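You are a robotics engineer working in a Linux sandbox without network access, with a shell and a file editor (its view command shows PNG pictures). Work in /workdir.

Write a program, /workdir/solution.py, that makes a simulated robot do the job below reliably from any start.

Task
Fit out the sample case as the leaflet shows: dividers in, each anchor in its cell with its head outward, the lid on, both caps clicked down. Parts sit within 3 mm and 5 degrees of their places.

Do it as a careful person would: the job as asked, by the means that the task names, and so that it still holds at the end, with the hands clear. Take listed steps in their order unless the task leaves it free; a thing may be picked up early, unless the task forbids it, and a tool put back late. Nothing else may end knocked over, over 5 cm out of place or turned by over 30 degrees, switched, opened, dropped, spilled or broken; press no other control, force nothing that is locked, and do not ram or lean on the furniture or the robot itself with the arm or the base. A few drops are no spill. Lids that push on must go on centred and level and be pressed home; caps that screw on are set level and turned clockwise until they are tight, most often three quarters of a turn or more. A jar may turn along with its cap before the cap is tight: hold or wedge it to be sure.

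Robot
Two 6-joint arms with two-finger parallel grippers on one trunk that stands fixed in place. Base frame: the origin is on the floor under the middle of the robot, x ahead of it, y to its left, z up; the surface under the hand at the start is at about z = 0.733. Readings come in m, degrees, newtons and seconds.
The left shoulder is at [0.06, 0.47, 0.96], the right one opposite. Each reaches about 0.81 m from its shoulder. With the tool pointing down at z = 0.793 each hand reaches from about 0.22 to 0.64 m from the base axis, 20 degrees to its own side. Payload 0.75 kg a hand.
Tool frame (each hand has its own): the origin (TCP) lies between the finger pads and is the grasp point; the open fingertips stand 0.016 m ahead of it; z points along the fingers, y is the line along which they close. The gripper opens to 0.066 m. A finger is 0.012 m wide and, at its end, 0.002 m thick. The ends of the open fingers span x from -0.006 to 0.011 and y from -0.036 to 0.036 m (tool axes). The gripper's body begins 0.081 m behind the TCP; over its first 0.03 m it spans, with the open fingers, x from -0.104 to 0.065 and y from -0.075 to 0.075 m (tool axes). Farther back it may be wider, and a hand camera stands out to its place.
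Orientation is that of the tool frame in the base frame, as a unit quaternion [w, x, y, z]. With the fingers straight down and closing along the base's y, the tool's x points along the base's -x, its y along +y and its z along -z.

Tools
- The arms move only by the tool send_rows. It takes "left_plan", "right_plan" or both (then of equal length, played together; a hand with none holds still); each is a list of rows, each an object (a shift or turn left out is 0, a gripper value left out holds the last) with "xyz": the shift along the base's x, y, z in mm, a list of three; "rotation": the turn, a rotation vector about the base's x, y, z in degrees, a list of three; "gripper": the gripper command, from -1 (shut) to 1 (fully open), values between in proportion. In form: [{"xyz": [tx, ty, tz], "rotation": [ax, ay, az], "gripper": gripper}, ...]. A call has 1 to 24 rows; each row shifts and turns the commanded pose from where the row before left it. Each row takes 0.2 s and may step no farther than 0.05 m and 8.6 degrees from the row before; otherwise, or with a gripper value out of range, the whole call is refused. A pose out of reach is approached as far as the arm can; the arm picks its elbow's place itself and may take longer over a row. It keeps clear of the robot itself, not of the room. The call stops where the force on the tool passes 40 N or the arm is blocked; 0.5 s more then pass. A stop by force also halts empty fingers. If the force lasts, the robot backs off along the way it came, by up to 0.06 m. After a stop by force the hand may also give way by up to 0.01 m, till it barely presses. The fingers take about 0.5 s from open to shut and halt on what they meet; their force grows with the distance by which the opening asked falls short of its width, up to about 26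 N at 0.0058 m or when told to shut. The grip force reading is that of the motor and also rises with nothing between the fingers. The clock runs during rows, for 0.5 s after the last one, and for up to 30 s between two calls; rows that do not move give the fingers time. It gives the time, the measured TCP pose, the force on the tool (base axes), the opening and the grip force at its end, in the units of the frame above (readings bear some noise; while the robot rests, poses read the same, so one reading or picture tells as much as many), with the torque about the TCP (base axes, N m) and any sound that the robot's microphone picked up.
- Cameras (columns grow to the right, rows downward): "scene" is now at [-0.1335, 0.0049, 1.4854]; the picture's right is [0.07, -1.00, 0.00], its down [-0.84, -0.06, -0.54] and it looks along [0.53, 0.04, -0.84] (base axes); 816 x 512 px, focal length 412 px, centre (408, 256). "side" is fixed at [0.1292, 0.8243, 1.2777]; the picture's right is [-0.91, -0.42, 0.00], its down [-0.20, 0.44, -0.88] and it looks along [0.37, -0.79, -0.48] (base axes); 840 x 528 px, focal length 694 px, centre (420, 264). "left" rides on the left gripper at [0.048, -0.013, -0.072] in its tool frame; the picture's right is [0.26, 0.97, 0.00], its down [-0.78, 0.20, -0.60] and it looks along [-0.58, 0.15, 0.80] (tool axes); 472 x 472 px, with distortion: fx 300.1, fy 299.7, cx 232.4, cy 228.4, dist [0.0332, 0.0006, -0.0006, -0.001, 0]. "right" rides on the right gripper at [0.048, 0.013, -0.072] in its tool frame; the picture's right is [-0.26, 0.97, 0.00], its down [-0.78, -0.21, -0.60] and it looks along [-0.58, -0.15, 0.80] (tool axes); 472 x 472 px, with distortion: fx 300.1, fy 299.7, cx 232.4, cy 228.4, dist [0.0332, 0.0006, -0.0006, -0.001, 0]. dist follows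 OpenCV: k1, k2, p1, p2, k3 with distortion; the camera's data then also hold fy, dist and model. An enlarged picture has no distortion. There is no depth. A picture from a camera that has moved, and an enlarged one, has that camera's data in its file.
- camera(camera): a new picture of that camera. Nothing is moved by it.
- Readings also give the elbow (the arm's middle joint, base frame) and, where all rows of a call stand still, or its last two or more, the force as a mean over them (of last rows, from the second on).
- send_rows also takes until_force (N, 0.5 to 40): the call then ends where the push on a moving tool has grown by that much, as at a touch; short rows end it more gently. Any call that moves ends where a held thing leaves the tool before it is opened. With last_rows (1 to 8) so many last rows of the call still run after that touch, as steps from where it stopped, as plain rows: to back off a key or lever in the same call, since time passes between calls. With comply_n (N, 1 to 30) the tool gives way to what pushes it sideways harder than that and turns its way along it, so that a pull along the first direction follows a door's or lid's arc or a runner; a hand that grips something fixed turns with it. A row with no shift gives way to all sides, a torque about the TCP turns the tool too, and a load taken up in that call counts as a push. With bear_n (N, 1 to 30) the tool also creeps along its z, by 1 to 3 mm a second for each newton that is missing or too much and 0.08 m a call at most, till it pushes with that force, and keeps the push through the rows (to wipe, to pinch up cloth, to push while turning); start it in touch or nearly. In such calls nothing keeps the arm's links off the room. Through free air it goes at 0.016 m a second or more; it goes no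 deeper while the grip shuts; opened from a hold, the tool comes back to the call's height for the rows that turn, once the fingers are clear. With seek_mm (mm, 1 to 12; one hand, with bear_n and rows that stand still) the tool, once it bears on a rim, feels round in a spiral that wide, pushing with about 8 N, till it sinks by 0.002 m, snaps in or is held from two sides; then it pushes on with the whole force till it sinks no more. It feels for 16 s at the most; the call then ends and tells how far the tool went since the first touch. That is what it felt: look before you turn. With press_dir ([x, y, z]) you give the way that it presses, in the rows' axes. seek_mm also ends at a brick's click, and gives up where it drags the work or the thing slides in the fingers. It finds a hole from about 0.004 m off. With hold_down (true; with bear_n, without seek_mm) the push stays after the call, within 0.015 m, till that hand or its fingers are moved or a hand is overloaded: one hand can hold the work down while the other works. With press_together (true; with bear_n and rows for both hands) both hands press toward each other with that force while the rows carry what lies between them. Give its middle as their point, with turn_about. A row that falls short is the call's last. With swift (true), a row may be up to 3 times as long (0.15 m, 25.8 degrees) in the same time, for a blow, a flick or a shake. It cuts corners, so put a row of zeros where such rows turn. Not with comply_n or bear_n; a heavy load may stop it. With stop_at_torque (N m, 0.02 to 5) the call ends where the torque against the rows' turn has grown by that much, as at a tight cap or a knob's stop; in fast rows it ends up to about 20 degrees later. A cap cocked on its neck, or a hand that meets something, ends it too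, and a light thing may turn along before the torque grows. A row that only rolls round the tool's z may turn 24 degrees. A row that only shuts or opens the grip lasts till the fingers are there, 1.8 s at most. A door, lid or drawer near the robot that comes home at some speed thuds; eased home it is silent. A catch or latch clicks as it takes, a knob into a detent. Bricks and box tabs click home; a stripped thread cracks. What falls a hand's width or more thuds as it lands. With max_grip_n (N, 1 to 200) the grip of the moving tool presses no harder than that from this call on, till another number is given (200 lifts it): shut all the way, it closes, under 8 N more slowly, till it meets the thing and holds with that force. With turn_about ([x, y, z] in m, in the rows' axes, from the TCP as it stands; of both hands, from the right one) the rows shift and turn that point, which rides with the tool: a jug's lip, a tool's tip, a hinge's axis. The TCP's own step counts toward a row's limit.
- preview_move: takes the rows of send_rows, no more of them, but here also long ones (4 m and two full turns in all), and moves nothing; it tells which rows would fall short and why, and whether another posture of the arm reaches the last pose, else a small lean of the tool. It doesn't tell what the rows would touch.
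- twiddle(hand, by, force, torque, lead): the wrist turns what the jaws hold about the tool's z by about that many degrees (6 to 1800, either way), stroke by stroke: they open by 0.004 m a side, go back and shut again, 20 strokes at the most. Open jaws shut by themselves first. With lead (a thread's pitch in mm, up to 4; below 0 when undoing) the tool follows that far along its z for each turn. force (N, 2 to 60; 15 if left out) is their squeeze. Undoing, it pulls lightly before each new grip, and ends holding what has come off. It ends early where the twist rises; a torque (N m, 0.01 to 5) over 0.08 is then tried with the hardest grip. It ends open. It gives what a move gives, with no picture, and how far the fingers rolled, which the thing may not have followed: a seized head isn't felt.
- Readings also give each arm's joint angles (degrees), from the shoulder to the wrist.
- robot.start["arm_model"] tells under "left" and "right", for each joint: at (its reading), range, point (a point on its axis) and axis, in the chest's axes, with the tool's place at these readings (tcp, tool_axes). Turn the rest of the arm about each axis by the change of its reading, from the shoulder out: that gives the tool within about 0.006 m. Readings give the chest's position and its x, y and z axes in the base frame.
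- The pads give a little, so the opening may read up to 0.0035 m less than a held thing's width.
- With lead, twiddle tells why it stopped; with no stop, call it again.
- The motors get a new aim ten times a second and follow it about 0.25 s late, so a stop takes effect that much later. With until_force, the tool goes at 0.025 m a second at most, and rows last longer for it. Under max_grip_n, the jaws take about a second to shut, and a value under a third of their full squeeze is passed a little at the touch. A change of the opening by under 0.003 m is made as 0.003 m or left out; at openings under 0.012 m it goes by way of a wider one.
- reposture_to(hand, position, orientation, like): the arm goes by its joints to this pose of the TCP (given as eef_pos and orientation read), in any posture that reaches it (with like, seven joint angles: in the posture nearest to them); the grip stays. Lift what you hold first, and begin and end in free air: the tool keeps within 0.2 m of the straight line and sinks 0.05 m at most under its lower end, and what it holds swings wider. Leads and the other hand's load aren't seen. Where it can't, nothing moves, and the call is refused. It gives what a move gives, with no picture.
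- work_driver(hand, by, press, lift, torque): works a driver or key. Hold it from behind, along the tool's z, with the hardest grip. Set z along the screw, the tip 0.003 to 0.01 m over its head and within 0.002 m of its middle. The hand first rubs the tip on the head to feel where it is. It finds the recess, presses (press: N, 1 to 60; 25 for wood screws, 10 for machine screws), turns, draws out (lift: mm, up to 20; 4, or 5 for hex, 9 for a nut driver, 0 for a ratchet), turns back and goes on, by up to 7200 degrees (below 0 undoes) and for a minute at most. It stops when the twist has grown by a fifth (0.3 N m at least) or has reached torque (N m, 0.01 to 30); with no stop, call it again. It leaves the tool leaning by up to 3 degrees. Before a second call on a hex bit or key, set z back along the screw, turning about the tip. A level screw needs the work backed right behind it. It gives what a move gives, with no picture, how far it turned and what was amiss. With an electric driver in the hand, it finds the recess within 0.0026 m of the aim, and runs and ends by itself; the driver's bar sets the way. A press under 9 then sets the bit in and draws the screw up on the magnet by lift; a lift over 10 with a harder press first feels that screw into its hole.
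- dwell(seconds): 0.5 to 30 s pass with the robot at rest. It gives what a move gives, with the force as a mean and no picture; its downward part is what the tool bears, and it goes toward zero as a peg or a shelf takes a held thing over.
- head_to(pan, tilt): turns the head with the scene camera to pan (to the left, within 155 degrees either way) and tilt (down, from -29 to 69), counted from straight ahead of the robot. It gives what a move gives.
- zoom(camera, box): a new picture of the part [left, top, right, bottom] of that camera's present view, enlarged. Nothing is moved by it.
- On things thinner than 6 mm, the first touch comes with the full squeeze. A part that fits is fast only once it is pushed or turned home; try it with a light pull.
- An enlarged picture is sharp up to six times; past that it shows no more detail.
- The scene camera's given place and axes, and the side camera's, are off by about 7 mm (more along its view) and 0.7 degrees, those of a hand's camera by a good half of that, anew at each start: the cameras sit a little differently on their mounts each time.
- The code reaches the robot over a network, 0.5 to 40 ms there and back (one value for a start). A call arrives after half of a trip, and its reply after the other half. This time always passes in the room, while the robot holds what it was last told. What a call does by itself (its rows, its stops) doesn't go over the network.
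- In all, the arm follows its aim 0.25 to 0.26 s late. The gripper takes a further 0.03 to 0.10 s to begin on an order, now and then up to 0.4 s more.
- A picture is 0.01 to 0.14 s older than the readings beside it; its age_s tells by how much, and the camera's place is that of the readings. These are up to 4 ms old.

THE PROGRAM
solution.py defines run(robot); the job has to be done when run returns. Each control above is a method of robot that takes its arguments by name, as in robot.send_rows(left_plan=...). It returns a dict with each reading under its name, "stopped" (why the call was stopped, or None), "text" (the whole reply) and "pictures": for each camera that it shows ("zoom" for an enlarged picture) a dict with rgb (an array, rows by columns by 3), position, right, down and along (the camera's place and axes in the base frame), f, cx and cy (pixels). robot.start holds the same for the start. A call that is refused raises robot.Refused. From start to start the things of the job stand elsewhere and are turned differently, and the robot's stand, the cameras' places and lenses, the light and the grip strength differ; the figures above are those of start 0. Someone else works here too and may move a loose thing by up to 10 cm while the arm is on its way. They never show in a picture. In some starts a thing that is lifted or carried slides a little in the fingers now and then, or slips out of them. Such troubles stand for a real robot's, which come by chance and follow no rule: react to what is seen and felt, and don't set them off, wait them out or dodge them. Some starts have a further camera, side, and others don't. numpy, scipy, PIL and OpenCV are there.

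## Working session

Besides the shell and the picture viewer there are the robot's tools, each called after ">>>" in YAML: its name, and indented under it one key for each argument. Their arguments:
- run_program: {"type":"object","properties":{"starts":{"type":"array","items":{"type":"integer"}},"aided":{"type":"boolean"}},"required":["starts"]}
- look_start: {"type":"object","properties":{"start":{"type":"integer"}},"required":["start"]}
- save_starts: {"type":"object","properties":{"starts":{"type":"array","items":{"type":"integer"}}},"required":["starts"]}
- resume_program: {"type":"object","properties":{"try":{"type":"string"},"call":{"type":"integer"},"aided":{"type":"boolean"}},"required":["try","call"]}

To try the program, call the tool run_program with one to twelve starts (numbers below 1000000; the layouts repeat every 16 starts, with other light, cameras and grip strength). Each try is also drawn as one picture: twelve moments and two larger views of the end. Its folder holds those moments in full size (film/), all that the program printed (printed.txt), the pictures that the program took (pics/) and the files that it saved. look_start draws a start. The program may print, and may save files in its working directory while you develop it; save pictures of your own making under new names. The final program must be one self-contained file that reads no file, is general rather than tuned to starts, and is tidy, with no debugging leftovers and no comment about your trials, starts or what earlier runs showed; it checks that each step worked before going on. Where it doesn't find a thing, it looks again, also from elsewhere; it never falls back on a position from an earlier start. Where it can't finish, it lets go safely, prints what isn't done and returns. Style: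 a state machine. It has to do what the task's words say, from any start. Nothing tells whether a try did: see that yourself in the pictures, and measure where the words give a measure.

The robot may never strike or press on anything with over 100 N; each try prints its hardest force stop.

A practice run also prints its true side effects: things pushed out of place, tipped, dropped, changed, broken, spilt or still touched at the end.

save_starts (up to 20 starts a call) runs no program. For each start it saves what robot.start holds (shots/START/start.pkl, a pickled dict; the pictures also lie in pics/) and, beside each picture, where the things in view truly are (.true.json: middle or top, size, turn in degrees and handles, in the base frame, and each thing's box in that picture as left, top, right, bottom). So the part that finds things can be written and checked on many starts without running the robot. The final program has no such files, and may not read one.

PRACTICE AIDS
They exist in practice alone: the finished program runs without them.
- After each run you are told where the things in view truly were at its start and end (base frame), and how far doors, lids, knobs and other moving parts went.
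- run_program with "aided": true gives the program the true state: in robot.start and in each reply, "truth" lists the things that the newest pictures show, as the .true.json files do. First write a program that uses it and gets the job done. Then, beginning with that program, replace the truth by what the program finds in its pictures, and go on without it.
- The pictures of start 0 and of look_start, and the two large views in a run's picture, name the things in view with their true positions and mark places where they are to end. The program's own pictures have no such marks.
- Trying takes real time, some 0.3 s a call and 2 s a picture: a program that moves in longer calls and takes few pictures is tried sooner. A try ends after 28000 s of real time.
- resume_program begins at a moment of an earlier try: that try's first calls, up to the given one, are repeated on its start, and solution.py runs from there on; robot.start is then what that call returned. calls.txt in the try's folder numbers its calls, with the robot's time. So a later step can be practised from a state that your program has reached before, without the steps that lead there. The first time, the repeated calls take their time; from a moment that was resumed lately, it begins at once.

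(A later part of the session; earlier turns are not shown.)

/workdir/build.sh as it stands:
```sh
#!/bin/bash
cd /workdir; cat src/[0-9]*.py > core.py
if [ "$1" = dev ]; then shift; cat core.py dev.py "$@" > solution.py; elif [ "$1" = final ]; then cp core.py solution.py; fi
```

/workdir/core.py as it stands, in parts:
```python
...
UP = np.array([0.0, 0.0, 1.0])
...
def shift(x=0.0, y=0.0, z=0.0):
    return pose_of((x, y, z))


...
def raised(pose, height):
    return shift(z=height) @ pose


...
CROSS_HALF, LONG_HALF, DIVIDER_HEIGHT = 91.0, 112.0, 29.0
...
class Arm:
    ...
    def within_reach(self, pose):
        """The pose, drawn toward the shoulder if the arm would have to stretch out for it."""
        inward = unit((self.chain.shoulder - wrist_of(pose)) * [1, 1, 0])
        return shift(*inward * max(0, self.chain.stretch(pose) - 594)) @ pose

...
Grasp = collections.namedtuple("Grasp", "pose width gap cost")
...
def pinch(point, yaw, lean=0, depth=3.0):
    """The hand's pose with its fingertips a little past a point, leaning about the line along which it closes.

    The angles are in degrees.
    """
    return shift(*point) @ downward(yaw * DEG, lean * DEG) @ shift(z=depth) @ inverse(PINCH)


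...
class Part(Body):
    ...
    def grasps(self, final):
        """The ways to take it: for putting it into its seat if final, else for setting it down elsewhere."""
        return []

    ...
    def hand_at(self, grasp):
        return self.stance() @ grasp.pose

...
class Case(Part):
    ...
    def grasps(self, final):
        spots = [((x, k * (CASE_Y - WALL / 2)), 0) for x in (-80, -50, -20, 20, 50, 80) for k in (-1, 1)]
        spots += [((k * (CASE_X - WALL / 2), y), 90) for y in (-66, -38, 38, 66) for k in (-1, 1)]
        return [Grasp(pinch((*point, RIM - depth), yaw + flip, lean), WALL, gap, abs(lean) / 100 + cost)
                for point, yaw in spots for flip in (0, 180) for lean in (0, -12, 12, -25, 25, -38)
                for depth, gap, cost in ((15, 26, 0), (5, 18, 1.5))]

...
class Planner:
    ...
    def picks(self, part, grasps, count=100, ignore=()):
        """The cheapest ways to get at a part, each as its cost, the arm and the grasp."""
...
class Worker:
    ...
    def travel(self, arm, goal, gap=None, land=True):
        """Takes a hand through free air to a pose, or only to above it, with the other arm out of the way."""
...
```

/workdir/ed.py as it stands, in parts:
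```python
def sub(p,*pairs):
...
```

```bash
cd /workdir && cat src/85_plans.py && cat src/40_overview.py
```

```text
# ---------------------------------------------------------------------------------------------- plans

Plan = collections.namedtuple("Plan", "arm part grasp target final")
Plan.__doc__ = "Which arm takes which part how, and its target: a seat in the case if final, else a pose on the table."

MAX_STRAIN = 1.13
LEEWAY = 6  # degrees by which a part, once it is held, may be rolled further than was allowed on taking it
SWING = 25 * DEG  # how far a part may turn between the fingers on its way


class Planner:
    """Chooses grasps, places and ways that the arms can manage without touching anything else."""

    def __init__(self, bench):
        self.bench, self.arms = bench, bench.arms
        self.palm = palm_shape().wireframe(14)
        self.fingers = {k: finger_shape(k, BLACK).wireframe(4) for k in (-1, 1)}
        self.failures = collections.Counter()

    @contextlib.contextmanager
    def trying(self, plan):
        """Notes if a grasp meets with a setback, so that others get their turn."""
        try:
            yield
        except Setback:
            self.failures[plan.arm, plan.part, plan.grasp.pose.tobytes()] += 1
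            raise

    def free_arms(self):
        return [arm for arm in self.arms if not arm.held]

    def hand_points(self, gap):
        return np.vstack([self.palm] + [points + [0, k * gap / 2, 0] for k, points in self.fingers.items()])

    def remoteness(self, points):
        """The level distances of points from the nearer shoulder."""
        return np.min([np.linalg.norm(points[..., :2] - arm.chain.shoulder[:2], axis=-1) for arm in self.arms], axis=0)

    def clearance(self, points, ignore=(), limit=20.0):
        """How near the points come to the things on the table and to the robot's platform."""
        return min((body.shape.distance(apply(inverse(body.world()), points), limit)
                    for body in self.bench.scenery() + [self.bench.platform] if body not in ignore), default=limit)

    def effort(self, arm, pose, gap, ignore):
        """What speaks against holding the hand so: strain and lack of room."""
        strain = arm.chain.strain(pose)
        if strain > MAX_STRAIN:
            return np.inf
        points, platform = apply(pose, self.hand_points(gap)), self.bench.platform
        room = min(self.clearance(points, [*ignore, platform]), points[:len(self.palm), 2].min(),
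                   platform.shape.distance(apply(arm.as_read(pose), self.palm), 20))
        return strain ** 2 + 12 * max(0, strain - 1.04) + 3 * max(0, 1 - room / 8) ** 2 if room > 0 else np.inf

    def picks(self, part, grasps, count=100, ignore=()):
        """The cheapest ways to get at a part, each as its cost, the arm and the grasp."""
        for arm in self.arms:
            if arm.held is part:
                return [(0, arm, arm.plan.grasp._replace(pose=inverse(part.stance()) @ arm.hand.pose))]
        picks = []
        for grasp, arm in itertools.product(sorted(grasps, key=lambda grasp: grasp.cost), self.free_arms()):
            if len(picks) == count and grasp.cost > picks[-1][0]:
                break
            cost = (grasp.cost + self.failures[arm, part, grasp.pose.tobytes()] / 2
                    + self.effort(arm, part.hand_at(grasp), grasp.gap, [part, *ignore]))
            if cost < np.inf:
                picks = sorted(picks + [(cost, arm, grasp)], key=first)[:count]
        return picks

    def plans(self, part, targets, final):
        """Yields the ways to take a part to targets, given as (handicap, pose), the easiest first.

        The poses are seats in the case if final, else they are counted from the table.
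        """
        picks = self.picks(part, part.grasps(final), 100 if final else 16)
        options = sorted(((cost + handicap, arm, grasp, target) for cost, arm, grasp in picks
                          for handicap, target in targets), key=first)
        ready = []
        for cost, arm, grasp, target in options:
            while ready and ready[0][0] <= cost:
                yield ready.pop(0)[1]
            take = part.hand_at(grasp)
            put = part.hand_for(raised(self.bench.case.world() @ target, 24) if final else target, take, final)
            cost += self.effort(arm, put, grasp.width if final else grasp.gap, [part])
            cost += 0.03 * norm(difference(put, take)[3:])
            if cost < np.inf and (not final or part.suits(take, LEEWAY)):
                ready = sorted(ready + [(cost, Plan(arm, part, grasp, target, final))], key=first)
        yield from (plan for _, plan in ready)

    def seats_for(self, part, case_pose):
        """The free seats for a part. Of two loose caps, each gets the pin on its side."""
        seats = self.bench.free_seats(part)
        if isinstance(part, Cap) and all(cap.found for cap in self.bench.caps):
            side = part.middle()[1] - np.mean([cap.middle()[1] for cap in self.bench.caps])
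            return [max(seats, key=lambda seat: side * (case_pose @ seat)[1, 3])]
        return seats

    def seat_plan(self, part, seats=None):
        seats = seats or self.seats_for(part, self.bench.case.pose)
        targets = [(0, seat @ symmetry) for seat in seats for symmetry in part.symmetries]
        return next(self.plans(part, targets, True), None)

    def touch_plan(self, part, touches):
        """The best of the ways to put the fingertips on a part that is in its seat."""
        for _, arm, grasp in self.picks(part, touches):
            return Plan(arm, part, grasp, next(filter(part.sits_in, part.seats)), True)
        raise Setback(f"no hand reaches the {part.name}")

    def viewpoint(self):
        """An arm that is to look into the case, and the pose of its hand for that."""
        case = self.bench.case
        for _, arm, grasp in self.picks(case, case.viewpoints(), 1):
            return arm, case.hand_at(grasp)
        raise Setback("no hand can look into the case")

    def free_places(self, part, keep_clear):
        """Poses on the table, with handicaps, in which a part is easy to take and off the patches to keep clear."""
        taken = np.float32(~self.bench.table)
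        taken[:cells_of([225, 0])[0]] = 1
        for other in self.bench.found():
            if other is not part:
                paint(taken, other.corners(12 if other.shape.high[2] > 25 else 0), 1)
        for points in keep_clear:
            paint(taken, points, 1)
        room = cv2.distanceTransform(np.uint8(taken == 0), cv2.DIST_L2, 5) * GRID_STEP
        spots = np.array(list(itertools.product(range(260, 720, 10), range(-600, 601, 10))), float)
        stretch, way = self.remoteness(spots), np.linalg.norm(spots - part.middle()[:2], axis=1)
        places, (length, width) = [], part.shape.high[:2] - [0, 10]
        footprint = box(np.linspace(-length, length, 7), np.linspace(-width, width, 7), [0])
        for yaw in np.arange(-180, 180, 30) * DEG:
            heading = turn(z=yaw_of(part.world()) + yaw)
            covered = spots[:, None] + apply(heading, footprint)[:, :2]
            free = np.minimum(room[cells_of(covered)].min(axis=1) + 10, room[cells_of(spots)])
            cost = way / 500 + np.maximum(0, 50 - free) / 15 + np.maximum(0, stretch - 490) / 60
            cost[(free < 30) | (way < 25) | (stretch > 700) | (stretch < 240)] = np.inf
            while cost.min() < np.inf:
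                places.append((cost.min(), shift(*spots[cost.argmin()]) @ heading @ part.lies[0]))
                cost[np.linalg.norm(spots - spots[cost.argmin()], axis=1) < 55] = np.inf
        return places

    def aside_plan(self, part, case_poses, keep_clear=()):
        """A way to set a part down so that it can go on to one of its seats once the case is in its last pose.

        Failing that, it is a way to bring the part nearer, or to remove a neighbour that keeps the hands from it.
        """
        case, lid = self.bench.case, self.bench.lid
        if not self.picks(part, part.grasps(False), 1):
            neighbour, hand = self.hindrance(part, len(keep_clear))
            return self.aside_plan(neighbour, case_poses, [*keep_clear, hand])
        swept = [apply(pose, patch(PIN_X + 20, CASE_Y + 20)) for pose in case_poses]
        places = self.free_places(part, [*keep_clear, *swept])
        if isinstance(part, Cap) and lid.seated() and not part.seated():
            places += [(1, lid.world() @ shift(x, y, LID_PANE) @ turn(z=yaw * DEG))
                       for x in (-40, 40) for y in (-50, 50) for yaw in range(0, 360, 30)]
        seats, fallback, dead_ends = self.seats_for(part, case_poses[-1]), None, []
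        for plan in self.plans(part, places, False):
            if all(norm(difference(plan.target, other) / spread(150, 150, 30, 40, 40, 40)) > 1 for other in dead_ends):
                with part.imagined_at(plan.target), case.imagined_at(case_poses[-1]):
                    if self.seat_plan(part, seats):
                        return plan
                fallback = fallback or plan
                dead_ends += [plan.target @ symmetry for symmetry in part.symmetries]
        if not fallback:
            raise Setback(f"there is no place for the {part.name}")
        return fallback

    def hindrance(self, part, depth):
        """The small part that lies most in the way of taking a part, and the points of the hand that would take it."""
        others = [other for other in self.bench.scenery()
                  if isinstance(other, (Anchor, Cap)) and other.parent is None and other is not part]
        picks = self.picks(part, part.grasps(False), 1, others)
        if not picks or depth > 2:
            raise Setback(f"no hand reaches the {part.name}")
        _, _, grasp = picks[0]
        hand = apply(part.world() @ grasp.pose, self.hand_points(grasp.gap))
        return min(others, key=lambda other: other.shape.distance(apply(inverse(other.world()), hand), 20)), hand

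    def route(self, arm, goal):
        """Waypoints toward a goal: up, and across at the lowest height that is clear even if the load swings."""
        points, start = self.hand_points(arm.gap), arm.hand.pose
        for swing in (0, -SWING, SWING) if arm.held else ():
            points = np.vstack([points, apply(arm.grip.pose @ turn(y=swing) @ arm.held.pose, arm.held.bounds)])
        routes = []
        for height in (65, 90, 120, 160, 210):
            up, over = (arm.within_reach(raised(pose, max(0, height - apply(pose, points)[:, 2].min())))
                        for pose in (start, goal))
            across = [*arm.level_stops(up, over), over] if arm.held else [over]
            poses = [arm.chain.forward(joints)[0] for joints in arm.path(across, 40, up)]
            routes.append((self.clearance(np.vstack([apply(pose, points) for pose in poses])), [up, *across]))
            if routes[-1][0] > 14:
                break
        return max(routes, key=first)[1]

    # Raking in what lies too far away

    def beyond_reach(self, part):
        """Whether a small part lies where no hand gets to it with a few mm to spare."""
        small = self.bench.anchors + self.bench.caps
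        if part not in small or not part.found or self.remoteness(part.middle()) < 690:
            return False
        with part.imagined_at(shift(x=4) @ part.world()):
            return not self.picks(part, part.grasps(False), 1, small)

    def strokes(self, part, divider):
        """The ways, each given as poses, along which the end of a divider can sweep a part nearer, the best first."""
        strokes = []
        for heading, length, end in itertools.product(range(0, 360, 10), (50, 90), (-1, 1)):
            frame = shift(*part.middle()[:2]) @ turn(z=heading * DEG)
            back = apply(inverse(frame), part.corners())[:, 1].min()
            way = [frame @ shift(end * (LONG_HALF - 26), back + y, 6) for y in np.linspace(-10, length, 5)]
            landing = shift(*frame[:3, 1] * length) @ part.world()
            gain = self.remoteness(part.middle()) - self.remoteness(landing[:3, 3])
            swept = np.vstack([apply(pose, divider.bounds) for pose in way] + [apply(landing, part.bounds)])
            if gain > 15 and self.clearance(swept, [part]) > 6:
                strokes.append((-gain, way))
        return [[pose @ symmetry for pose in way]
                for _, way in sorted(strokes, key=first) for symmetry in divider.symmetries]

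    def rake_plan(self, part):
        """A way to borrow a long divider from its seat and the stroke with which it sweeps a part nearer, or None."""
        plans = [Plan(arm, divider, grasp, next(filter(divider.sits_in, divider.seats)), True)
                 for divider in self.bench.dividers[1:] for _, arm, grasp in self.picks(divider, divider.grasps(True))]
        for way in self.strokes(part, self.bench.dividers[1]):
            for plan in sorted(plans, key=lambda plan: plan.grasp.cost):
                if all(self.effort(plan.arm, pose @ plan.grasp.pose, 3, [part]) < 1.5 for pose in way[::2]):
                    return plan, way
        return None

    # Moving the case

    def case_stretch(self, pose):
        """How far the arms must stretch, leaning the hands a little, to fill the case at a pose."""
        def stretch(part_middles, points, give):
            arm = min(self.arms, key=lambda arm: norm(arm.chain.shoulder - np.mean(part_middles, axis=0)))
            offsets = np.abs(apply(inverse(pose), arm.chain.shoulder) - points)[:, :2]
            return np.linalg.norm(np.maximum(offsets - give, 0), axis=1).max()

        bench = self.bench
        loose = [anchor for anchor in bench.anchors if not anchor.seated()]
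        return max(stretch([anchor.middle() for anchor in loose], patch(55.5, 72), (55, 0)),
                   stretch([bench.rack.middle()], patch(0, 54), (55, 0)),
                   stretch([bench.rack.middle()], patch(0, 0), (0, 35)))

    def case_way(self):
        """The poses through which to slide the case into reach, and the small parts that lie in that way."""
        bench, start = self.bench, self.bench.case.world()
        others = [part for part in bench.found() if bench.case not in part.lineage()]
        outlines = [apply(part.world(), part.bounds[part.bounds[:, 2] == part.shape.low[2]]) for part in others]
        points, firsts = np.vstack(outlines), np.cumsum([0] + [len(outline) for outline in outlines[:-1]])
        movable = np.array([isinstance(part, (Anchor, Cap)) and not self.beyond_reach(part) for part in others])

        def gaps(pose):
            return np.minimum.reduceat(Case.distances(apply(inverse(pose), points)), firsts)

        def cost_of(goal, margin=0):
            cells, feet = apply(goal, patch(55.5, 72)), apply(goal, patch(CASE_X - 30 - margin, CASE_Y - 35 - margin))
            if cells[:, 0].min() < 274 - margin or not bench.table[cells_of(feet)].all():
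                return np.inf
            return max(self.case_stretch(goal), 545) + norm(difference(goal, start) / spread(40, 40, 40, 10, 10, 10))

        goals = [shift(x, y) @ turn(z=yaw_of(start) + yaw * DEG)
                 for x in range(345, 430, 8) for y in range(-80, 101, 10) for yaw in range(-90, 91, 10)]
        inertia = 8 if len(bench.group(bench.case)) == 1 else 20
        best, margins = (cost_of(start, 12) - inertia, [start], []), np.minimum(gaps(start) - 2, 12)
        for cost, goal in sorted(((cost_of(goal), goal) for goal in goals), key=first):
            if cost >= best[0]:
                break
            for lag, swerve in ((1, 0), (2, 0), (0.6, 0), (1, -40), (1, 40)):
                way = [shift(y=swerve * np.sin(t * np.pi))
                       @ moved(start, difference(goal, start) * np.repeat([t, t ** lag], 3))
                       for t in np.linspace(0, 1, 11)]
                blocking = (np.min([gaps(pose) for pose in way], axis=0) < margins) | (gaps(goal) < 20)
                total = cost + 4 * blocking.sum() + abs(lag - 1) + abs(swerve) / 10
                if total < best[0] and not np.any(blocking & ~movable):
                    best = total, way, list(itertools.compress(others, blocking))
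        return best[1:]

    def case_plan(self, way):
        """The hold on a wall of the case with which an arm gets farthest along a way, and that part of the way."""
        case, options = self.bench.case, []
        for arm, grasp in itertools.product(self.free_arms(), case.grasps(False)):
            count = next((i for i, pose in enumerate(way) if arm.chain.stretch(pose @ grasp.pose) > 595), len(way))
            if count > 2:
                pull = unit((inverse(way[0]) @ way[count - 1] @ grasp.pose - grasp.pose)[:3, 3])
                lever = np.cross(grasp.pose[:3, 3], pull)
                options.append((grasp.cost + abs(lever[2]) / 80 + (len(way) - count) / 2, arm, grasp, count))
        best_cost, best = np.inf, None
        for cost, arm, grasp, count in sorted(options, key=first):
            for i in (0, count - 1, count // 2):
                if cost < best_cost:
                    with case.imagined_at(way[i]):
                        cost += self.effort(arm, way[i] @ grasp.pose, grasp.gap, [case]) / 2
            if cost < best_cost:
                best_cost, best = cost, Plan(arm, case, grasp, way[:count], False)
        if not best:
            raise Setback("no hand reaches the case")
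        return best



# ------------------------------------------------------------------------------------- table overview

GRID_STEP, GRID_ORIGIN, GRID_SHAPE = 2.5, np.array([100.0, -720.0]), (330, 576)


def cells_of(points):
    """The rows and columns of the table grid under the points."""
    cells = np.rint((np.asarray(points)[..., :2] - GRID_ORIGIN) / GRID_STEP).astype(int)
    return tuple(np.moveaxis(np.clip(cells, 0, np.array(GRID_SHAPE) - 1), -1, 0))


def paint(grid, points, value, origin=GRID_ORIGIN):
    """Fills the convex hull of the points, as seen from above."""
    corners = np.rint((points[:, 1::-1] - origin[::-1]) / GRID_STEP * 16).astype(np.int32)
    cv2.fillConvexPoly(grid, cv2.convexHull(corners), float(value), shift=4)


def grown(grid, distance):
    size = 2 * int(round(distance / GRID_STEP)) + 1
    return cv2.dilate(grid.astype(np.float32), cv2.getStructuringElement(cv2.MORPH_ELLIPSE, (size, size)))


def patch(half_x, half_y, x=0.0, y=0.0):
    return box((x - half_x, x + half_x), (y - half_y, y + half_y), [0])


class Beyond:
    """Stands in for the shape of what shows past the edges of the table, given by its cells."""

    pieces = []

    def __init__(self, table):
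        self.table = table

    def hit(self, origin, rays):
        depth = origin[2] / np.maximum(-rays[:, 2], 1e-3)
        on_table = self.table[cells_of(origin + rays * depth[:, None])]
        return np.where(on_table, np.inf, 2 * depth), np.full(len(rays), UNKNOWN)


class Overview:
    """The table as seen from above, put together from views of one camera."""

    def __init__(self, views, table=None):
        self.views, self.layers = views, {}
        self.table = self.find_table() if table is None else table

    def colours(self, height):
        """The colour seen at each cell of a level plane."""
        if height not in self.layers:
            places = np.dstack([np.dstack(np.indices(GRID_SHAPE)) * GRID_STEP + GRID_ORIGIN,
                                np.full(GRID_SHAPE, height)])
            tint = np.full(GRID_SHAPE + (3,), 9, np.float32)
            for view in self.views:
                pixels = view.project(places)
                seen = view.contains(pixels, 1)
                tint[seen] = view.tints(view.sample(pixels)[seen])
            distance = np.array([unlikeness(tint, PALETTE[colour]) + 2 * np.log(PALETTE[colour, 3:6].prod() / 3e-4)
                                 for colour in range(PAPER)])
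            self.layers[height] = np.where(distance.min(axis=0) < 30, distance.argmin(axis=0), UNKNOWN)
        return self.layers[height]

    def find_table(self):
        """The cells that lie on the table."""
        green = cv2.erode(np.uint8(self.colours(0) == TABLE), np.ones((5, 5), np.uint8))
        _, labels, stats, _ = cv2.connectedComponentsWithStats(green)
        cells = np.argwhere((labels > 0) & (stats[labels, cv2.CC_STAT_AREA] > 2000))
        grid = np.zeros(GRID_SHAPE, np.float32)
        if len(cells):
            paint(grid, cells * GRID_STEP + GRID_ORIGIN, 1)
        return grid > 0

    def covered(self, bodies, height):
        """The cells of a level plane at which the bodies are seen."""
        grid, eye = np.zeros(GRID_SHAPE, np.float32), self.views[0].camera.world()[:3, 3]
        for body in bodies:
            pose = body.world()
            for piece in body.shape.pieces:
                rays = apply(pose, piece) - eye
                if rays[:, 2].max() < 0:
                    paint(grid, eye + rays * (height - eye[2]) / np.minimum(rays[:, 2:], -20), 1)
        return grown(grid, 3) > 0

    def search(self, pattern, height, known, count=1, turns=60):
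        """The likeliest poses of a pattern, best first, each with a score of up to 1.

        The pattern lists colours and patches: these colours are on these patches and not around them.
        """
        free = ~self.covered(known, height)
        evidence = [(np.isin(self.colours(height), colours) & free).astype(np.float32) for colours, _ in pattern]
        radius = max(np.linalg.norm(np.vstack(patches), axis=1).max() for _, patches in pattern)
        half = int(radius / GRID_STEP) + 8
        best, best_yaw = np.zeros(GRID_SHAPE, np.float32), np.zeros(GRID_SHAPE)
        for yaw in np.arange(turns * len(pattern)) * np.pi / turns:
            score = 0
            for seen, (_, patches) in zip(evidence, pattern):
                inside = np.zeros((2 * half + 1,) * 2, np.float32)
                for corners in patches:
                    paint(inside, apply(turn(z=yaw), corners), 1, np.full(2, -half * GRID_STEP))
                around = grown(inside, 16) - grown(inside, 7)
                score = score + cv2.filter2D(seen, -1, inside / inside.sum() - around / around.sum()) / len(pattern)
            best_yaw[score > best] = yaw
            best = np.maximum(best, score)
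        found, best = [], best * self.table
        while len(found) < count and best.max() > 0.15:
            cell = np.unravel_index(best.argmax(), GRID_SHAPE)
            pose = shift(*(np.array(cell) * GRID_STEP + GRID_ORIGIN)) @ turn(z=best_yaw[cell])
            found.append((pose, float(best[cell])))
            size = np.abs(np.vstack([corners for _, patches in pattern for corners in patches])).max(axis=0)
            paint(best, apply(pose, patch(size[0] + 14, size[1] + 12)), 0)
        return found
```

```bash
cd /workdir && cat src/60_arm.py && cat tmp/t95.py && cat replay.py && cat tmp/common.py
```

```text
# ----------------------------------------------------------------------------------------------- arms

PINCH = shift(5.4, 0, FINGERTIP)  # the point between the fingertips, in the tool's frame
MAX_CORRECTION = spread(2.5, 2.5, 2.5, 0.8, 0.8, 0.8)  # how far a hand may be from where its calibration puts it
FIRST_GAIN = 0.9  # the share of a miss that is made up for while the commanded pose is known only roughly


class Setback(Exception):
    """A step has not worked out."""


class Link:
    """The robot's controls, its latest readings, and how many caps it has heard click home and not pop off."""

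    def __init__(self, robot):
        self.robot, self.readings, self.clicks = robot, robot.start, 0

    def act(self, control, **arguments):
        try:
            self.readings = getattr(self.robot, control)(**arguments)
        except self.robot.Refused as refusal:
            raise Setback(f"{control} was refused: {refusal}") from refusal
        heard = str(self.readings.get("heard"))
        self.clicks += heard.count("snap") + heard.count("click") - heard.count("pop")
        return self.readings

    def picture(self, camera, part=None):
        """A picture without distortion of a camera's whole view, or of a part of it."""
        height, width = self.robot.start["pictures"][camera]["rgb"].shape[:2]
        return self.robot.zoom(camera=camera, box=part or [0, 0, width, height])["pictures"]["zoom"]


class Drive:
    """Takes an arm's joints to given angles in spite of their sag and friction."""

    FRICTION = np.array([0.23, 0.71, 0.41, 0.07, 0.06, 0.30]) * DEG
    STIFFNESS = np.array([43, 265, 227, 10, 37, 10]) * 1000  # N mm per radian

    def __init__(self, link, side):
        self.link, self.side, self.chain = link, side, Chain(link.robot.start, side)
        self.command, self.gain = self.command_for(self.joints()), FIRST_GAIN

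    def reading(self, name):
        return np.array(self.link.readings[f"{self.side}_{name}"])

    def pose(self):
        return pose_of(self.reading("eef_pos") * 1000,
                       Rotation.from_quat(np.roll(self.reading("orientation"), -1)).as_matrix())

    def joints(self):
        return self.chain.refine(self.pose(), self.reading("joint angles")[JOINTS] * DEG)

    def command_for(self, joints, heading=0.0):
        """The pose to ask for so that the joints, coming along with the given signs, stop at these angles."""
        pose, rates = self.chain.forward(joints)
        hand = WRIST_BEHIND * np.cross(rates[3:].T, pose[:3, 2])[:, 2] / 300
        wrist = rates[2] / 300 - hand
        sag = [0, 0.833 * wrist[1] - 0.342 * wrist[2] + 0.103 * hand[1] - 0.175,
               0.601 * wrist[2] + 0.442 * hand[2] + 0.06, 0.74 * hand[3], 0, 0]
        return self.chain.forward(joints + np.array(sag) * DEG + heading * self.FRICTION)[0]

    def rows_to(self, command):
        step, self.command = difference(command, self.command), command
        count = int(max(norm(step[:3]) / 48, norm(step[3:]) / (8.4 * DEG))) + 1
        return [{"xyz": (step[:3] / count).tolist(), "rotation": (step[3:] / count / DEG).tolist()}
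                for _ in range(count)]

    def rows_along(self, path):
        reached, heading, rows = self.joints(), np.zeros(6), []
        for joints in path:
            moving = np.abs(joints - reached) > 0.03 * DEG
            heading, reached = np.where(moving, np.sign(joints - reached), heading), np.where(moving, joints, reached)
            rows += self.rows_to(self.command_for(joints, heading))
        return rows

    def send(self, rows, **options):
        """Plays the rows. Where they end early, the commanded pose is known only roughly afterwards."""
        for first in range(0, len(rows), 24):
            reply = self.link.act("send_rows", **{f"{self.side}_plan": rows[first:first + 24]}, **options)
            reason = reply["stopped"] or ("out of reach" if "out of reach" in reply["text"] else None)
            if reason:
                self.command, self.gain = self.pose(), FIRST_GAIN
                raise Setback(f"the {self.side} arm stopped: {reason}")

    def trim(self, wanted):
        """Learns from the miss at the end of a move through free air."""
        miss = difference(self.pose(), self.chain.forward(wanted)[0])
        limit = spread(16, 16, 16, 3, 3, 3) * self.gain ** 2
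        self.command = moved(self.command, np.clip(miss * self.gain, -limit, limit))
        self.gain = max(0.25, self.gain * 0.7)


class Arm:
    """An arm with its hand and camera, steered in the table's frame."""

    def __init__(self, link, side):
        self.link, self.side, self.sign = link, side, 1 if side == "left" else -1
        self.drive = Drive(link, side)
        self.calibration, self.correction = Calibration(self.drive.chain), np.zeros(6)
        self.hand, self.forearm = Body("hand", palm_shape()), Body("forearm", forearm_shape())
        self.fingers = [Body("finger", finger_shape(k, UNKNOWN, 1.0), parent=self.hand) for k in (-1, 1)]
        self.bodies = [self.hand, self.forearm] + self.fingers
        picture = link.picture(side)
        self.camera = Camera(side, picture, inverse(self.drive.pose()) @ given_pose(picture), self.hand)
        self.plan, self.grip, self.calibrated = None, Frame(PINCH, self.hand), False
        self.update()

    @property
    def chain(self):
        return self.calibration.chain

    @property
    def gap(self):
        return float(self.drive.reading("finger_gap")) * 1000

    @property
    def held(self):
        return self.plan.part if self.plan else None

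    def feels(self, width):
        """Whether the shut fingers have stopped on something that wide."""
        return max(0.8, width - 4.5) < self.gap < width + 2

    def pinches(self):
        return self.gap > 0.8 and self.drive.reading("finger_force") > 5

    def update(self):
        self.hand.pose = moved(self.chain.forward(self.drive.joints())[0], self.correction)
        for k, finger in zip((-1, 1), self.fingers):
            finger.pose = shift(y=k * self.gap / 2)
        wrist = wrist_of(self.hand.pose)
        back = unit(self.drive.reading("elbow") * 1000 - USUAL_TABLE_HEIGHT * UP - wrist)
        self.forearm.pose = shift(*wrist) @ turn(z=bearing(back)) @ turn(y=-np.arcsin(back[2]))

    def seen_at(self, covariance):
        """Takes over the hand's pose as just fitted, as far as the joints' readings allow.

        With a covariance, in the hand's axes, the pose is trusted enough to learn from it.
        """
        joints, axes = self.drive.joints(), block_diag(self.hand.pose[:3, :3], self.hand.pose[:3, :3])
        if covariance is not None:
            self.calibration.learn(joints, self.hand.pose, axes @ covariance @ axes.T)
        miss, grip = difference(self.hand.pose, self.chain.forward(joints)[0]), self.grip.world()
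        self.correction = miss / max(1, np.abs(miss / MAX_CORRECTION).max())
        self.update()
        self.grip.place(grip, self.hand)

    def view(self, points=None):
        """The whole view of the hand's camera, or a close-up of some points."""
        part = None if points is None else self.camera.box_around(points)
        return View(self.camera, self.link.picture(self.side, part))

    def as_read(self, pose):
        """Where in the base frame the robot takes a hand to be that is truly at a pose."""
        return self.drive.chain.forward(self.chain.solve(pose))[0]

    def within_reach(self, pose):
        """The pose, drawn toward the shoulder if the arm would have to stretch out for it."""
        inward = unit((self.chain.shoulder - wrist_of(pose)) * [1, 1, 0])
        return shift(*inward * max(0, self.chain.stretch(pose) - 594)) @ pose

    def path(self, goals, pace, start=None):
        """Joint angles, one set for each row, on straight lines through the goals, slowing down at each."""
        path = [self.drive.joints() if start is None else self.chain.solve(start)]
        for goal in (moved(goal, -self.correction) for goal in goals):
            first, last = path[-1], self.chain.solve(goal)
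            origin = self.chain.forward(first)[0]
            way = difference(goal, origin)
            count = int(max(norm(way[:3]) / pace, max(norm(way[3:]), abs(last - first)[5]) / (5.5 * DEG))) + 2
            for share in (1 - np.cos(np.pi * np.arange(1, count) / count)) / 2:
                joints = first + (last - first) * share
                pose = pose_of(origin[:3, 3] + way[:3] * share, self.chain.forward(joints)[0][:3, :3])
                path.append(self.chain.solve(pose) if self.chain.stretch(pose) < 595 else joints)
            path.append(last)
        return np.clip(path[1:], -MAX_JOINT_ANGLE, MAX_JOINT_ANGLE)

    def level_stops(self, start, end, depth=2):
        """Waypoints between two poses, with which a leaning hand does not tip its load as it turns."""
        axes = self.chain.forward((self.chain.solve(start) + self.chain.solve(end)) / 2)[0][:3, :3]
        tip = np.cross(axes @ unit(start[2, :3] + end[2, :3]), UP)
        middle = self.within_reach(pose_of((start + end)[:3, 3] / 2, rotation(unit(tip) * np.arcsin(norm(tip))) @ axes))
        if not depth or norm(tip) < 0.1 or self.chain.strain(middle) > 1.5:
            return []
        return [*self.level_stops(start, middle, depth - 1), middle, *self.level_stops(middle, end, depth - 1)]

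    def go(self, *goals, gap=None, pace=28, free=True):
        """Moves the hand through the goals, by about pace mm a row. free tells that it will touch nothing."""
        path = self.path(goals, pace)
        rows = self.drive.rows_along(path) + [{}, {}]
        if gap is not None:
            rows[0]["gripper"] = 2 * gap / FULL_GAP - 1
        self.play(rows)
        if free:
            self.drive.trim(path[-1])

    def is_at(self, goal, points, tolerance):
        """Whether points of the hand's frame are within the tolerance (level, upright) of their places at the goal."""
        miss = apply(self.hand.pose, points) - apply(goal, points)
        return np.linalg.norm(miss[:, :2], axis=1).max() < tolerance[0] and np.abs(miss[:, 2]).max() < tolerance[1]

    def settle(self, goal, points, tolerance):
        """Goes to a goal nearby, with a few more tries if the readings show a miss."""
        for _ in range(4):
            self.go(goal, pace=6)
            if self.is_at(goal, points, tolerance):
                return
        if not self.is_at(goal, [PINCH[:3, 3]], np.add(tolerance, 5)):
            raise Setback(f"the {self.side} hand is held back")

    def press(self, force, touch):
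        """Goes down to a pose in which the hand just touches, presses briefly by about force N, and comes back."""
        start, path = self.drive.joints(), self.path([touch], 2.5)
        pose, rates = self.drive.chain.forward(path[-1])
        give = force * rates.T @ np.r_[-UP, np.cross(pose[:3, :3] @ PINCH[:3, 3], -UP)] / Drive.STIFFNESS
        rows = self.drive.rows_along(path)
        for share, heading in [(0.25, 1), (0.5, 1), (0.75, 1), (1, 1), (1, 1), (1, 1), (0.5, 0), (0, 0)]:
            rows += self.drive.rows_to(self.drive.command_for(path[-1] + give * share, heading * np.sign(give)))
        self.play(rows + self.drive.rows_to(self.drive.command_for(start)))

    def dipped(self, joints, depth):
        """The joint angles after the shoulder alone has lowered the hand by that much."""
        return joints - np.eye(6)[1] * depth / self.chain.forward(joints)[1][2, 1]

    def stroke(self, depth, way):
        """Dips the fingertips and sweeps them along a short level way.

        The shoulder alone dips and the wrist alone sweeps, so the other joints' friction does not spoil the way.
        """
        start = self.drive.joints()
        pose, rates = self.chain.forward(start)
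        sweep = np.r_[0, 0, 0, np.linalg.solve(rates[3:, 3:], np.cross(pose[:3, 2], way) / (WRIST_BEHIND + FINGERTIP))]
        down = self.dipped(start, depth)
        self.play(self.drive.rows_along([*np.linspace(start, down, 5), down, *np.linspace(down, down + sweep, 6)]))

    def ease_off(self):
        """Lifts the fingertips slowly off what they have stroked."""
        pressing, clear = (self.dipped(self.drive.joints(), depth) for depth in (2, -7))
        self.play(self.drive.rows_along([pressing, *np.linspace(pressing, clear, 17)]) + [{}, {}])

    def hold(self, plan):
        """From now on the part, as the fingers have centred it, moves with the hand by way of a grip that may slide."""
        part = plan.part
        self.plan, self.grip.pose = plan, PINCH
        part.pose, part.parent = inverse(part.hand_at(plan.grasp) @ PINCH) @ part.world(), self.grip

    def rise(self, height):
        goal = self.within_reach(raised(self.hand.pose, height))
        self.go(goal, pace=8, free=False)
        shortfall = goal[2, 3] - self.hand.pose[2, 3]
        if shortfall > (height - 3 if self.held else height / 2):
            raise Setback(f"the {self.side} hand does not come free")
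        if abs(shortfall) > 4:
            self.drive.gain = FIRST_GAIN

    def set_gap(self, gap):
        self.play([{"gripper": min(2 * gap / FULL_GAP - 1, 1)}, {}])

    def play(self, rows, **options):
        try:
            self.drive.send(rows, **options)
        finally:
            self.update()

    def park_pose(self):
        """Out of the way, with the camera looking across the table between the open fingers."""
        return shift(290, self.sign * 520, 300) @ downward(self.sign * 108 * DEG)

    def find_camera(self, views):
        """Measures where the camera sits on the hand, from how it sees the fingers before different backgrounds."""
        fingers = [Body("finger", finger_shape(k, BLACK), shift(y=k * self.gap / 2), self.hand) for k in (-1, 1)]
        given, results = self.camera.pose, []
        for offset in sorted(itertools.product((0, -11, 11, -22, 22), (0, -11, 11, -22, 22), (0, -14, 14)), key=norm):
            self.camera.pose = given @ shift(*offset)
            Fit(views, fingers, fingers, {self.camera: spread(8, 8, 8)}, 12)
            fit = Fit(views, fingers, fingers, {self.camera: spread(3, 3, 3, 0.17, 0.17, 0.17)}, 4)
            results.append((fit.share(), self.camera.pose))
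            if fit.share() > 0.65:
                break
        share, self.camera.pose = max(results, key=first)
        if share < 0.25:
            self.camera.pose = given
            raise Setback(f"the {self.side} camera does not see the fingers")


from replay import *
import time
np.set_printoptions(precision=1,suppress=True,linewidth=200)
R=Replay('runs/066_start306'); b=R.at(747); P=Planner(b)
a=[a for a in b.anchors if a.name=='gold countersunk anchor'][0]
print(a.middle(),yaw_of(a.world())/DEG,P.remoteness(a.middle()),P.beyond_reach(a),b.leaflet.world()[:3,3],yaw_of(b.leaflet.world())/DEG,b.leaflet.shape.low,b.leaflet.shape.high)
print(apply(inverse(b.leaflet.world()),a.corners()))
t=time.time(); S=P.strokes(a,b.dividers[1]); print(len(S),time.time()-t)
print(P.rake_plan(a))
d=b.dividers[1]; arm=b.arms[0]
res=[]
for way in S:
    for g in d.grasps(True):
        if g.cost>1.0: continue
        st=[arm.chain.strain(p@g.pose) for p in way[::2]]
        res.append((max(st),round(yaw_of(way[0])/DEG),way[0][:2,3],way[-1][:2,3]-way[0][:2,3],g.pose[:3,3],np.array(st),[round(arm.chain.stretch(p@g.pose)) for p in way[::2]],way,g))
for r in sorted(res,key=first)[:14]: print(r[1:-2],np.array([P.effort(arm,p@r[-1].pose,3,[a]) for p in r[-2][::2]]))
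print([(dv.name,len(P.picks(dv,dv.grasps(True)))) for dv in b.dividers[1:]])
"""Replay(run).at(i): bench as it was before the look whose last picture is log entry i"""
from core import *; import core, data, pickle, copy
exec(open('/workdir/dev.py').read().split('def tpose')[0]); exec('def frames_of' + open('/workdir/dev.py').read().split('def frames_of')[1].split('def snap')[0])
class Replay:
    class Refused(Exception): pass
    def __init__(s, run):
        s.log, P = data.load(run); s.P = {o['i']: o for o in P}; s.start = dict(s.log[0][2]); s.start['pictures'] = {c: dict(p, rgb=np.zeros(p['shape'])) for c, p in s.start['pictures'].items()}
        s.snaps = {i: o['snap'][-1] for i, (n, k, o) in enumerate(s.log) if 'snap' in o}; s.i = 0
        s.link = Link(s); s.b = b = Bench(s.link, [Arm(s.link, k) for k in ('left', 'right')])
    def head_to(s, **k): return s.start
    def zoom(s, camera, box):
        s.i = min(i for i in s.P if i > s.i and s.P[i]['cam'] == camera); return dict(pictures={'zoom': data.pic(s.P[s.i])})
    def at(s, i):
        s.i = i = max(k for k in s.snaps if k < i); S = s.snaps[i]; F = frames_of(s.b); s.link.readings = s.P[min(k for k in s.P if k > i)]['last']
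        for n, (pose, par, found, tint) in S['frames'].items(): F[n].pose, F[n].parent, F[n].found, F[n].last_tint, F[n].first_tint = pose, F.get(par), found, tint, tint
        for a in s.b.arms:
            c = a.calibration; c.errors, c.covariance, a.correction, h = S['arms'][a.side]; a.plan = Plan(a, F[h], None, None, True) if h else None; a.calibrated = True; c.chain = c.given.adjusted(c.errors); c.sightings = []
        s.b.table = S['table']; w = S['what']; s.what = w
        if w[0] == 'look': s.arm, s.part = s.b.arms[w[1] == 'right'], F.get(w[2])
        return s.b
    def look(s, i): s.at(i); return s.b.look(s.arm, s.part, *s.what[3], **s.what[4])

def _look(s,f,arm,part=None):
    say('look',arm.side[0],part.name if part else '',*['%.2f'%v for v in [f.share(p,c) for p in (None,part) for c in (arm.camera,s.camera,s.arms[arm is s.arms[0]].camera)]],'dh',(difference(arm.hand.pose,s._h)/U).round(1),*(('grip',(difference(arm.grip.pose,PINCH)/U).round(1)) if arm.held else ())); overlay(f,'')
hook(Bench,'look',after=_look,before=lambda s,arm,part=None:setattr(s,'_h',arm.hand.pose))
if "QUIET" not in globals(): hook(Arm,"go",after=lambda s,r,*g,**k:say('  go',g[-1][:3,3].round(0),'miss',(difference(s.hand.pose,g[-1])/U).round(1)))
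hook(Arm,'set_gap',after=lambda s,r,g:say('  gap',round(g,1),'->',round(s.gap,1),s.drive.reading('finger_force')))
if "QUIET" not in globals(): hook(Arm,"press",after=lambda s,r,g,t:say("  pressed",g,t[:3,3],s.hand.pose[:3,3]))
hook(Worker,'sink',after=lambda s,r,p,*h:say('  sink',h,s.miss(p).round(1).ravel()))
def true_of(part):
    if not RB.truth: return
    C=tpose(RB.truth['wooden sample case']); C[2,3]=RB.truth['wooden sample case']['foot_top_z'][0]*1000
    T=RB.whites if 'long' in part.name else [RB.truth.get({'cross divider':'red cross divider'}.get(part.name,part.name))]
    if T[0] is None: return
    me=apply(inverse(B.case.world()),part.middle()); L=min((inverse(C)@tpose(t) for t in T),key=lambda L:norm(L[:3,3]-me))
    return min(((L[:3,3]-apply(s,(part.shape.low+part.shape.high)/2)).round(1) for s in part.seats),key=norm)
def seen_of(p): return min((p.miss(s) for s in p.seats),key=norm).round(1).ravel() if p.parent is B.case and p.found else None
hook(Worker,'seat',after=lambda s,r,p:say('SEATED',p.part.name,seen_of(p.part),'true',true_of(p.part),'roll %.0f'%(roll_of(p.part.world())/DEG)),before=lambda s,p:say('SEAT',p.part.name,p.arm.side,(np.arcsin(p.part.hand_at(p.grasp)[2,:2])/DEG).round(),'roll %.0f'%(roll_of(p.part.world())/DEG)))
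hook(Worker,'set_aside',before=lambda s,p:say('ASIDE',p.part.name,p.arm.side,p.part.middle().round(),(np.arcsin(p.part.hand_at(p.grasp)[2,:2])/DEG).round(),p.target[:3,3].round(),'roll %.0f'%(roll_of(p.part.world())/DEG)),after=lambda s,r,p:say('LAID',p.part.name,(difference(inverse(p.target)@p.part.world(),np.eye(4))/U).round(1)))
hook(Worker,'slide_case',before=lambda s,p:say('SLIDE',p.arm.side,p.grasp.pose[:3,3].round(),len(p.target),[(*t[:2,3].round().tolist(),round(yaw_of(t)/DEG)) for t in (p.target[0],p.target[-1])]))
for _n in ('roll_to_centre','push_outward'): hook(Worker,_n,before=lambda s,p:setattr(s,'_o',(p.part.off_centre().round(1),true_of(p.part))),after=lambda s,r,p:say('ROLLED',p.part.name,p.arm.side,p.grasp.gap,*s._o,'->',Anchor.off_centre(p.part).round(1),true_of(p.part)))
hook(Worker,'click_down',after=lambda s,r,p:say('CLICKED',p.part.name,p.arm.side,r,seen_of(p.part)))
hook(Bench,'survey',before=lambda s:snap(s,'survey'),after=lambda s,r:say('SURVEY missing',[p.name for p in s.parts if not p.known()],'case',s.case.pose[:2,3].round(),round(yaw_of(s.case.pose)/DEG),s.label_seen,RB.truth.get('wooden sample case',{}).get('yaw')))
def _insp(s,r,**k):
    A=[a for a in s.anchors if a.seated()]
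    if A: say('INSPECT x',np.array([a.off_centre()[0] for a in A]).round(1),'y',np.array([a.off_centre()[1] for a in A]).round(1),'not seated',[p.name for p in s.kit if not p.seated()][:4],*[seen_of(p) for p in s.kit[-3:] if p.parent is s.case])
    if A and RB.truth: say('   TRUE x',np.array([true_of(a)[0] for a in A]),'y',np.array([true_of(a)[1] for a in A]))
hook(Bench,'inspect',before=lambda s,**k:snap(s,'inspect'),after=_insp)
hook(Bench,'search',before=lambda s,a:snap(s,'search',a.side),after=lambda s,r,a:say('SEARCH',a.side,'missing',[p.name for p in s.parts if not p.known()]))
def _init(s,r,rb):
    global B,P,W,J
    J,B,P,W=s,s.bench,s.planner,s.worker
hook(Job,'__init__',after=_init)
hook(Job,'run',after=lambda s,r:say('RESULT undone',[p.name for p in s.undone()]))
```

```bash
cd /workdir && cat ed.py && cat > tmp/e1.py <<'EOF'
from ed import sub
sub('10', '''def bearing(vector):''', '''def backed(hand, height):
    """A hand's pose, raised by way of the gap between its fingers, so that neither sweeps through what lies there."""
    way = UP - hand[:3, 1] * hand[2, 1]
    return shift(*way * height / way[2]) @ hand


def bearing(vector):''')
sub('88', '''lambda: raised(plan.part.hand_at(plan.grasp), height),''', '''lambda: backed(plan.part.hand_at(plan.grasp), height),''',
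 '''self.travel(plan.arm, raised(plan.part.hand_at(plan.grasp), 32), plan.grasp.gap)''', '''self.travel(plan.arm, backed(plan.part.hand_at(plan.grasp), 32), plan.grasp.gap)''')
sub('60', '''goal = self.within_reach(raised(self.hand.pose, height))''', '''goal = self.within_reach((raised if self.held else backed)(self.hand.pose, height))''')
sub('70', '''        return [Grasp(pinch((x, 0, DIVIDER_HEIGHT - depth), yaw, lean), 3, 17, cost + abs(lean) / 60 + abs(x) / 100)
                for x in ((0, -36, 36) if self.cross else (-20, 20, -40, 40))
''', '''        return [Grasp(pinch((x, 0, DIVIDER_HEIGHT - depth), yaw, lean), 3, 17,
                      cost + abs(lean) / 60 + abs(x) / 100 + (abs(x) > 50))
                for x in ((0, -36, 36) if self.cross else (-20, 20, -40, 40, -65, 65))
''')
sub('85', '''                 for divider in self.bench.dividers[1:] for _, arm, grasp in self.picks(divider, divider.grasps(True))]''',
'''                 for divider in self.bench.dividers[1:]
                 for _, arm, grasp in self.picks(divider, divider.grasps(True), 400)]''')
EOF
./py tmp/e1.py && ./build.sh && time ./py tmp/t95.py | cut -c1-260
```

```text
def sub(p,*pairs):
    import glob
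    if p.isdigit(): p=glob.glob('/workdir/src/%s_*.py'%p)[0]
    s=open(p).read()
    for a,b in zip(pairs[::2],pairs[1::2]):
        if isinstance(a,tuple):
            i=s.index(a[0]); j=s.index(a[1],i+1) if a[1] else len(s); s=s[:i]+b+s[j:]
        else:
            assert s.count(a)>=1,('NOT FOUND',a)
            s=s.replace(a,b)
    open(p,'w').write(s)
[761.2 139.1   9.6] 65.20923086509568 775.8451750975134 True [ 784.7 -134.    -0. ] -4.604674084427904 [   0.  -212.    -2.1] [164.5 212.  257.8]
[[-50.7 220.8  -5.1]
 [-51.2 219.6  19.1]
 [-73.4 229.1  -5.1]
 [-73.8 228.   19.1]
 [-17.  312.7   0. ]
 [-17.4 311.5  24.2]
 [-39.6 321.    0. ]
 [-40.1 319.8  24.2]]
42 0.05429410934448242
(Plan(arm=<core.Arm object at 0x7fe30e84c440>, part=<core.Divider object at 0x7fe30ebf3c50>, grasp=Grasp(pose=array([[ -0.9,   0. ,   0.5, -66.8],
       [  0. ,   1. ,   0. ,  -0. ],
       [ -0.5,   0. ,  -0.9,  32. ],
       [  0. ,   0. ,   0. ,   1. ]]), width=3, gap=17, cost=2.15), target=array([[ 1.,  0.,  0.,  0.],
       [ 0.,  1.,  0., 54.],
       [ 0.,  0.,  1.,  6.],
       [ 0.,  0.,  0.,  1.]]), final=True), [array([[  0.6,   0.8,   0. , 751.9],
       [ -0.8,   0.6,   0. , 243.5],
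       [  0. ,   0. ,   1. ,   6. ],
       [  0. ,   0. ,   0. ,   1. ]]), array([[  0.6,   0.8,   0. , 732.7],
       [ -0.8,   0.6,   0. , 227.4],
       [  0. ,   0. ,   1. ,   6. ],
       [  0. ,   0. ,   0. ,   1. ]]), array([[  0.6,   0.8,   0. , 713.6],
       [ -0.8,   0.6,   0. , 211.4],
       [  0. ,   0. ,   1. ,   6. ],
       [  0. ,   0. ,   0. ,   1. ]]), array([[  0.6,   0.8,   0. , 694.4],
       [ -0.8,   0.6,   0. , 195.3],
       [  0. ,   0. ,   1. ,   6. ],
       [  0. ,   0. ,   0. ,   1. ]]), array([[  0.6,   0.8,   0. , 675.2],
       [ -0.8,   0.6,   0. , 179.2],
       [  0. ,   0. ,   1. ,   6. ],
       [  0. ,   0. ,   0. ,   1. ]])])
(130, array([751.9, 243.5]), array([-76.6, -64.3]), array([41.8,  0. , 32. ]), array([1.7, 0.9, 0.5]), [611, 581, 555]) [inf 0.8 0.2]
(-50, array([751.9, 243.5]), array([-76.6, -64.3]), array([-41.8,  -0. ,  32. ]), array([1.7, 0.9, 0.5]), [611, 581, 555]) [inf 0.8 0.2]
(130, array([751.9, 243.5]), array([-46. , -38.6]), array([41.8,  0. , 32. ]), array([1.7, 1. , 0.8]), [611, 593, 576]) [inf 1.1 0.6]
(-50, array([751.9, 243.5]), array([-46. , -38.6]), array([-41.8,  -0. ,  32. ]), array([1.7, 1. , 0.8]), [611, 593, 576]) [inf 1.1 0.6]
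(130, array([751.9, 243.5]), array([-76.6, -64.3]), array([21.8,  0. , 32. ]), array([2.2, 1.2, 0.7]), [627, 598, 572]) [inf inf 0.6]
(-50, array([751.9, 243.5]), array([-76.6, -64.3]), array([-21.8,  -0. ,  32. ]), array([2.2, 1.2, 0.7]), [627, 598, 572]) [inf inf 0.6]
(130, array([751.9, 243.5]), array([-46. , -38.6]), array([21.8,  0. , 32. ]), array([2.2, 1.6, 1. ]), [627, 609, 593]) [inf inf 1.1]
(-50, array([751.9, 243.5]), array([-46. , -38.6]), array([-21.8,  -0. ,  32. ]), array([2.2, 1.6, 1. ]), [627, 609, 593]) [inf inf 1.1]
(130, array([751.9, 243.5]), array([-76.6, -64.3]), array([49.5, -0. , 28.4]), array([2.3, 1.4, 0.8]), [630, 601, 575]) [inf inf 0.6]
(-50, array([751.9, 243.5]), array([-76.6, -64.3]), array([-49.5,   0. ,  28.4]), array([2.3, 1.4, 0.8]), [630, 601, 575]) [inf inf 0.6]
(130, array([751.9, 243.5]), array([-46. , -38.6]), array([49.5, -0. , 28.4]), array([2.3, 1.7, 1.1]), [630, 612, 596]) [inf inf 1.7]
(-50, array([751.9, 243.5]), array([-46. , -38.6]), array([-49.5,   0. ,  28.4]), array([2.3, 1.7, 1.1]), [630, 612, 596]) [inf inf 1.7]
(130, array([751.9, 243.5]), array([-76.6, -64.3]), array([39.4,  0. , 32.1]), array([2.6, 1.7, 0.9]), [638, 610, 584]) [inf inf 0.8]
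(-50, array([751.9, 243.5]), array([-76.6, -64.3]), array([-39.4,  -0. ,  32.1]), array([2.6, 1.7, 0.9]), [638, 610, 584]) [inf inf 0.8]
[('long divider 1', 100), ('long divider 2', 100), ('long divider 3', 100), ('long divider 4', 100)]
real	0m8.343s
user	0m8.262s
sys	0m0.042s
```

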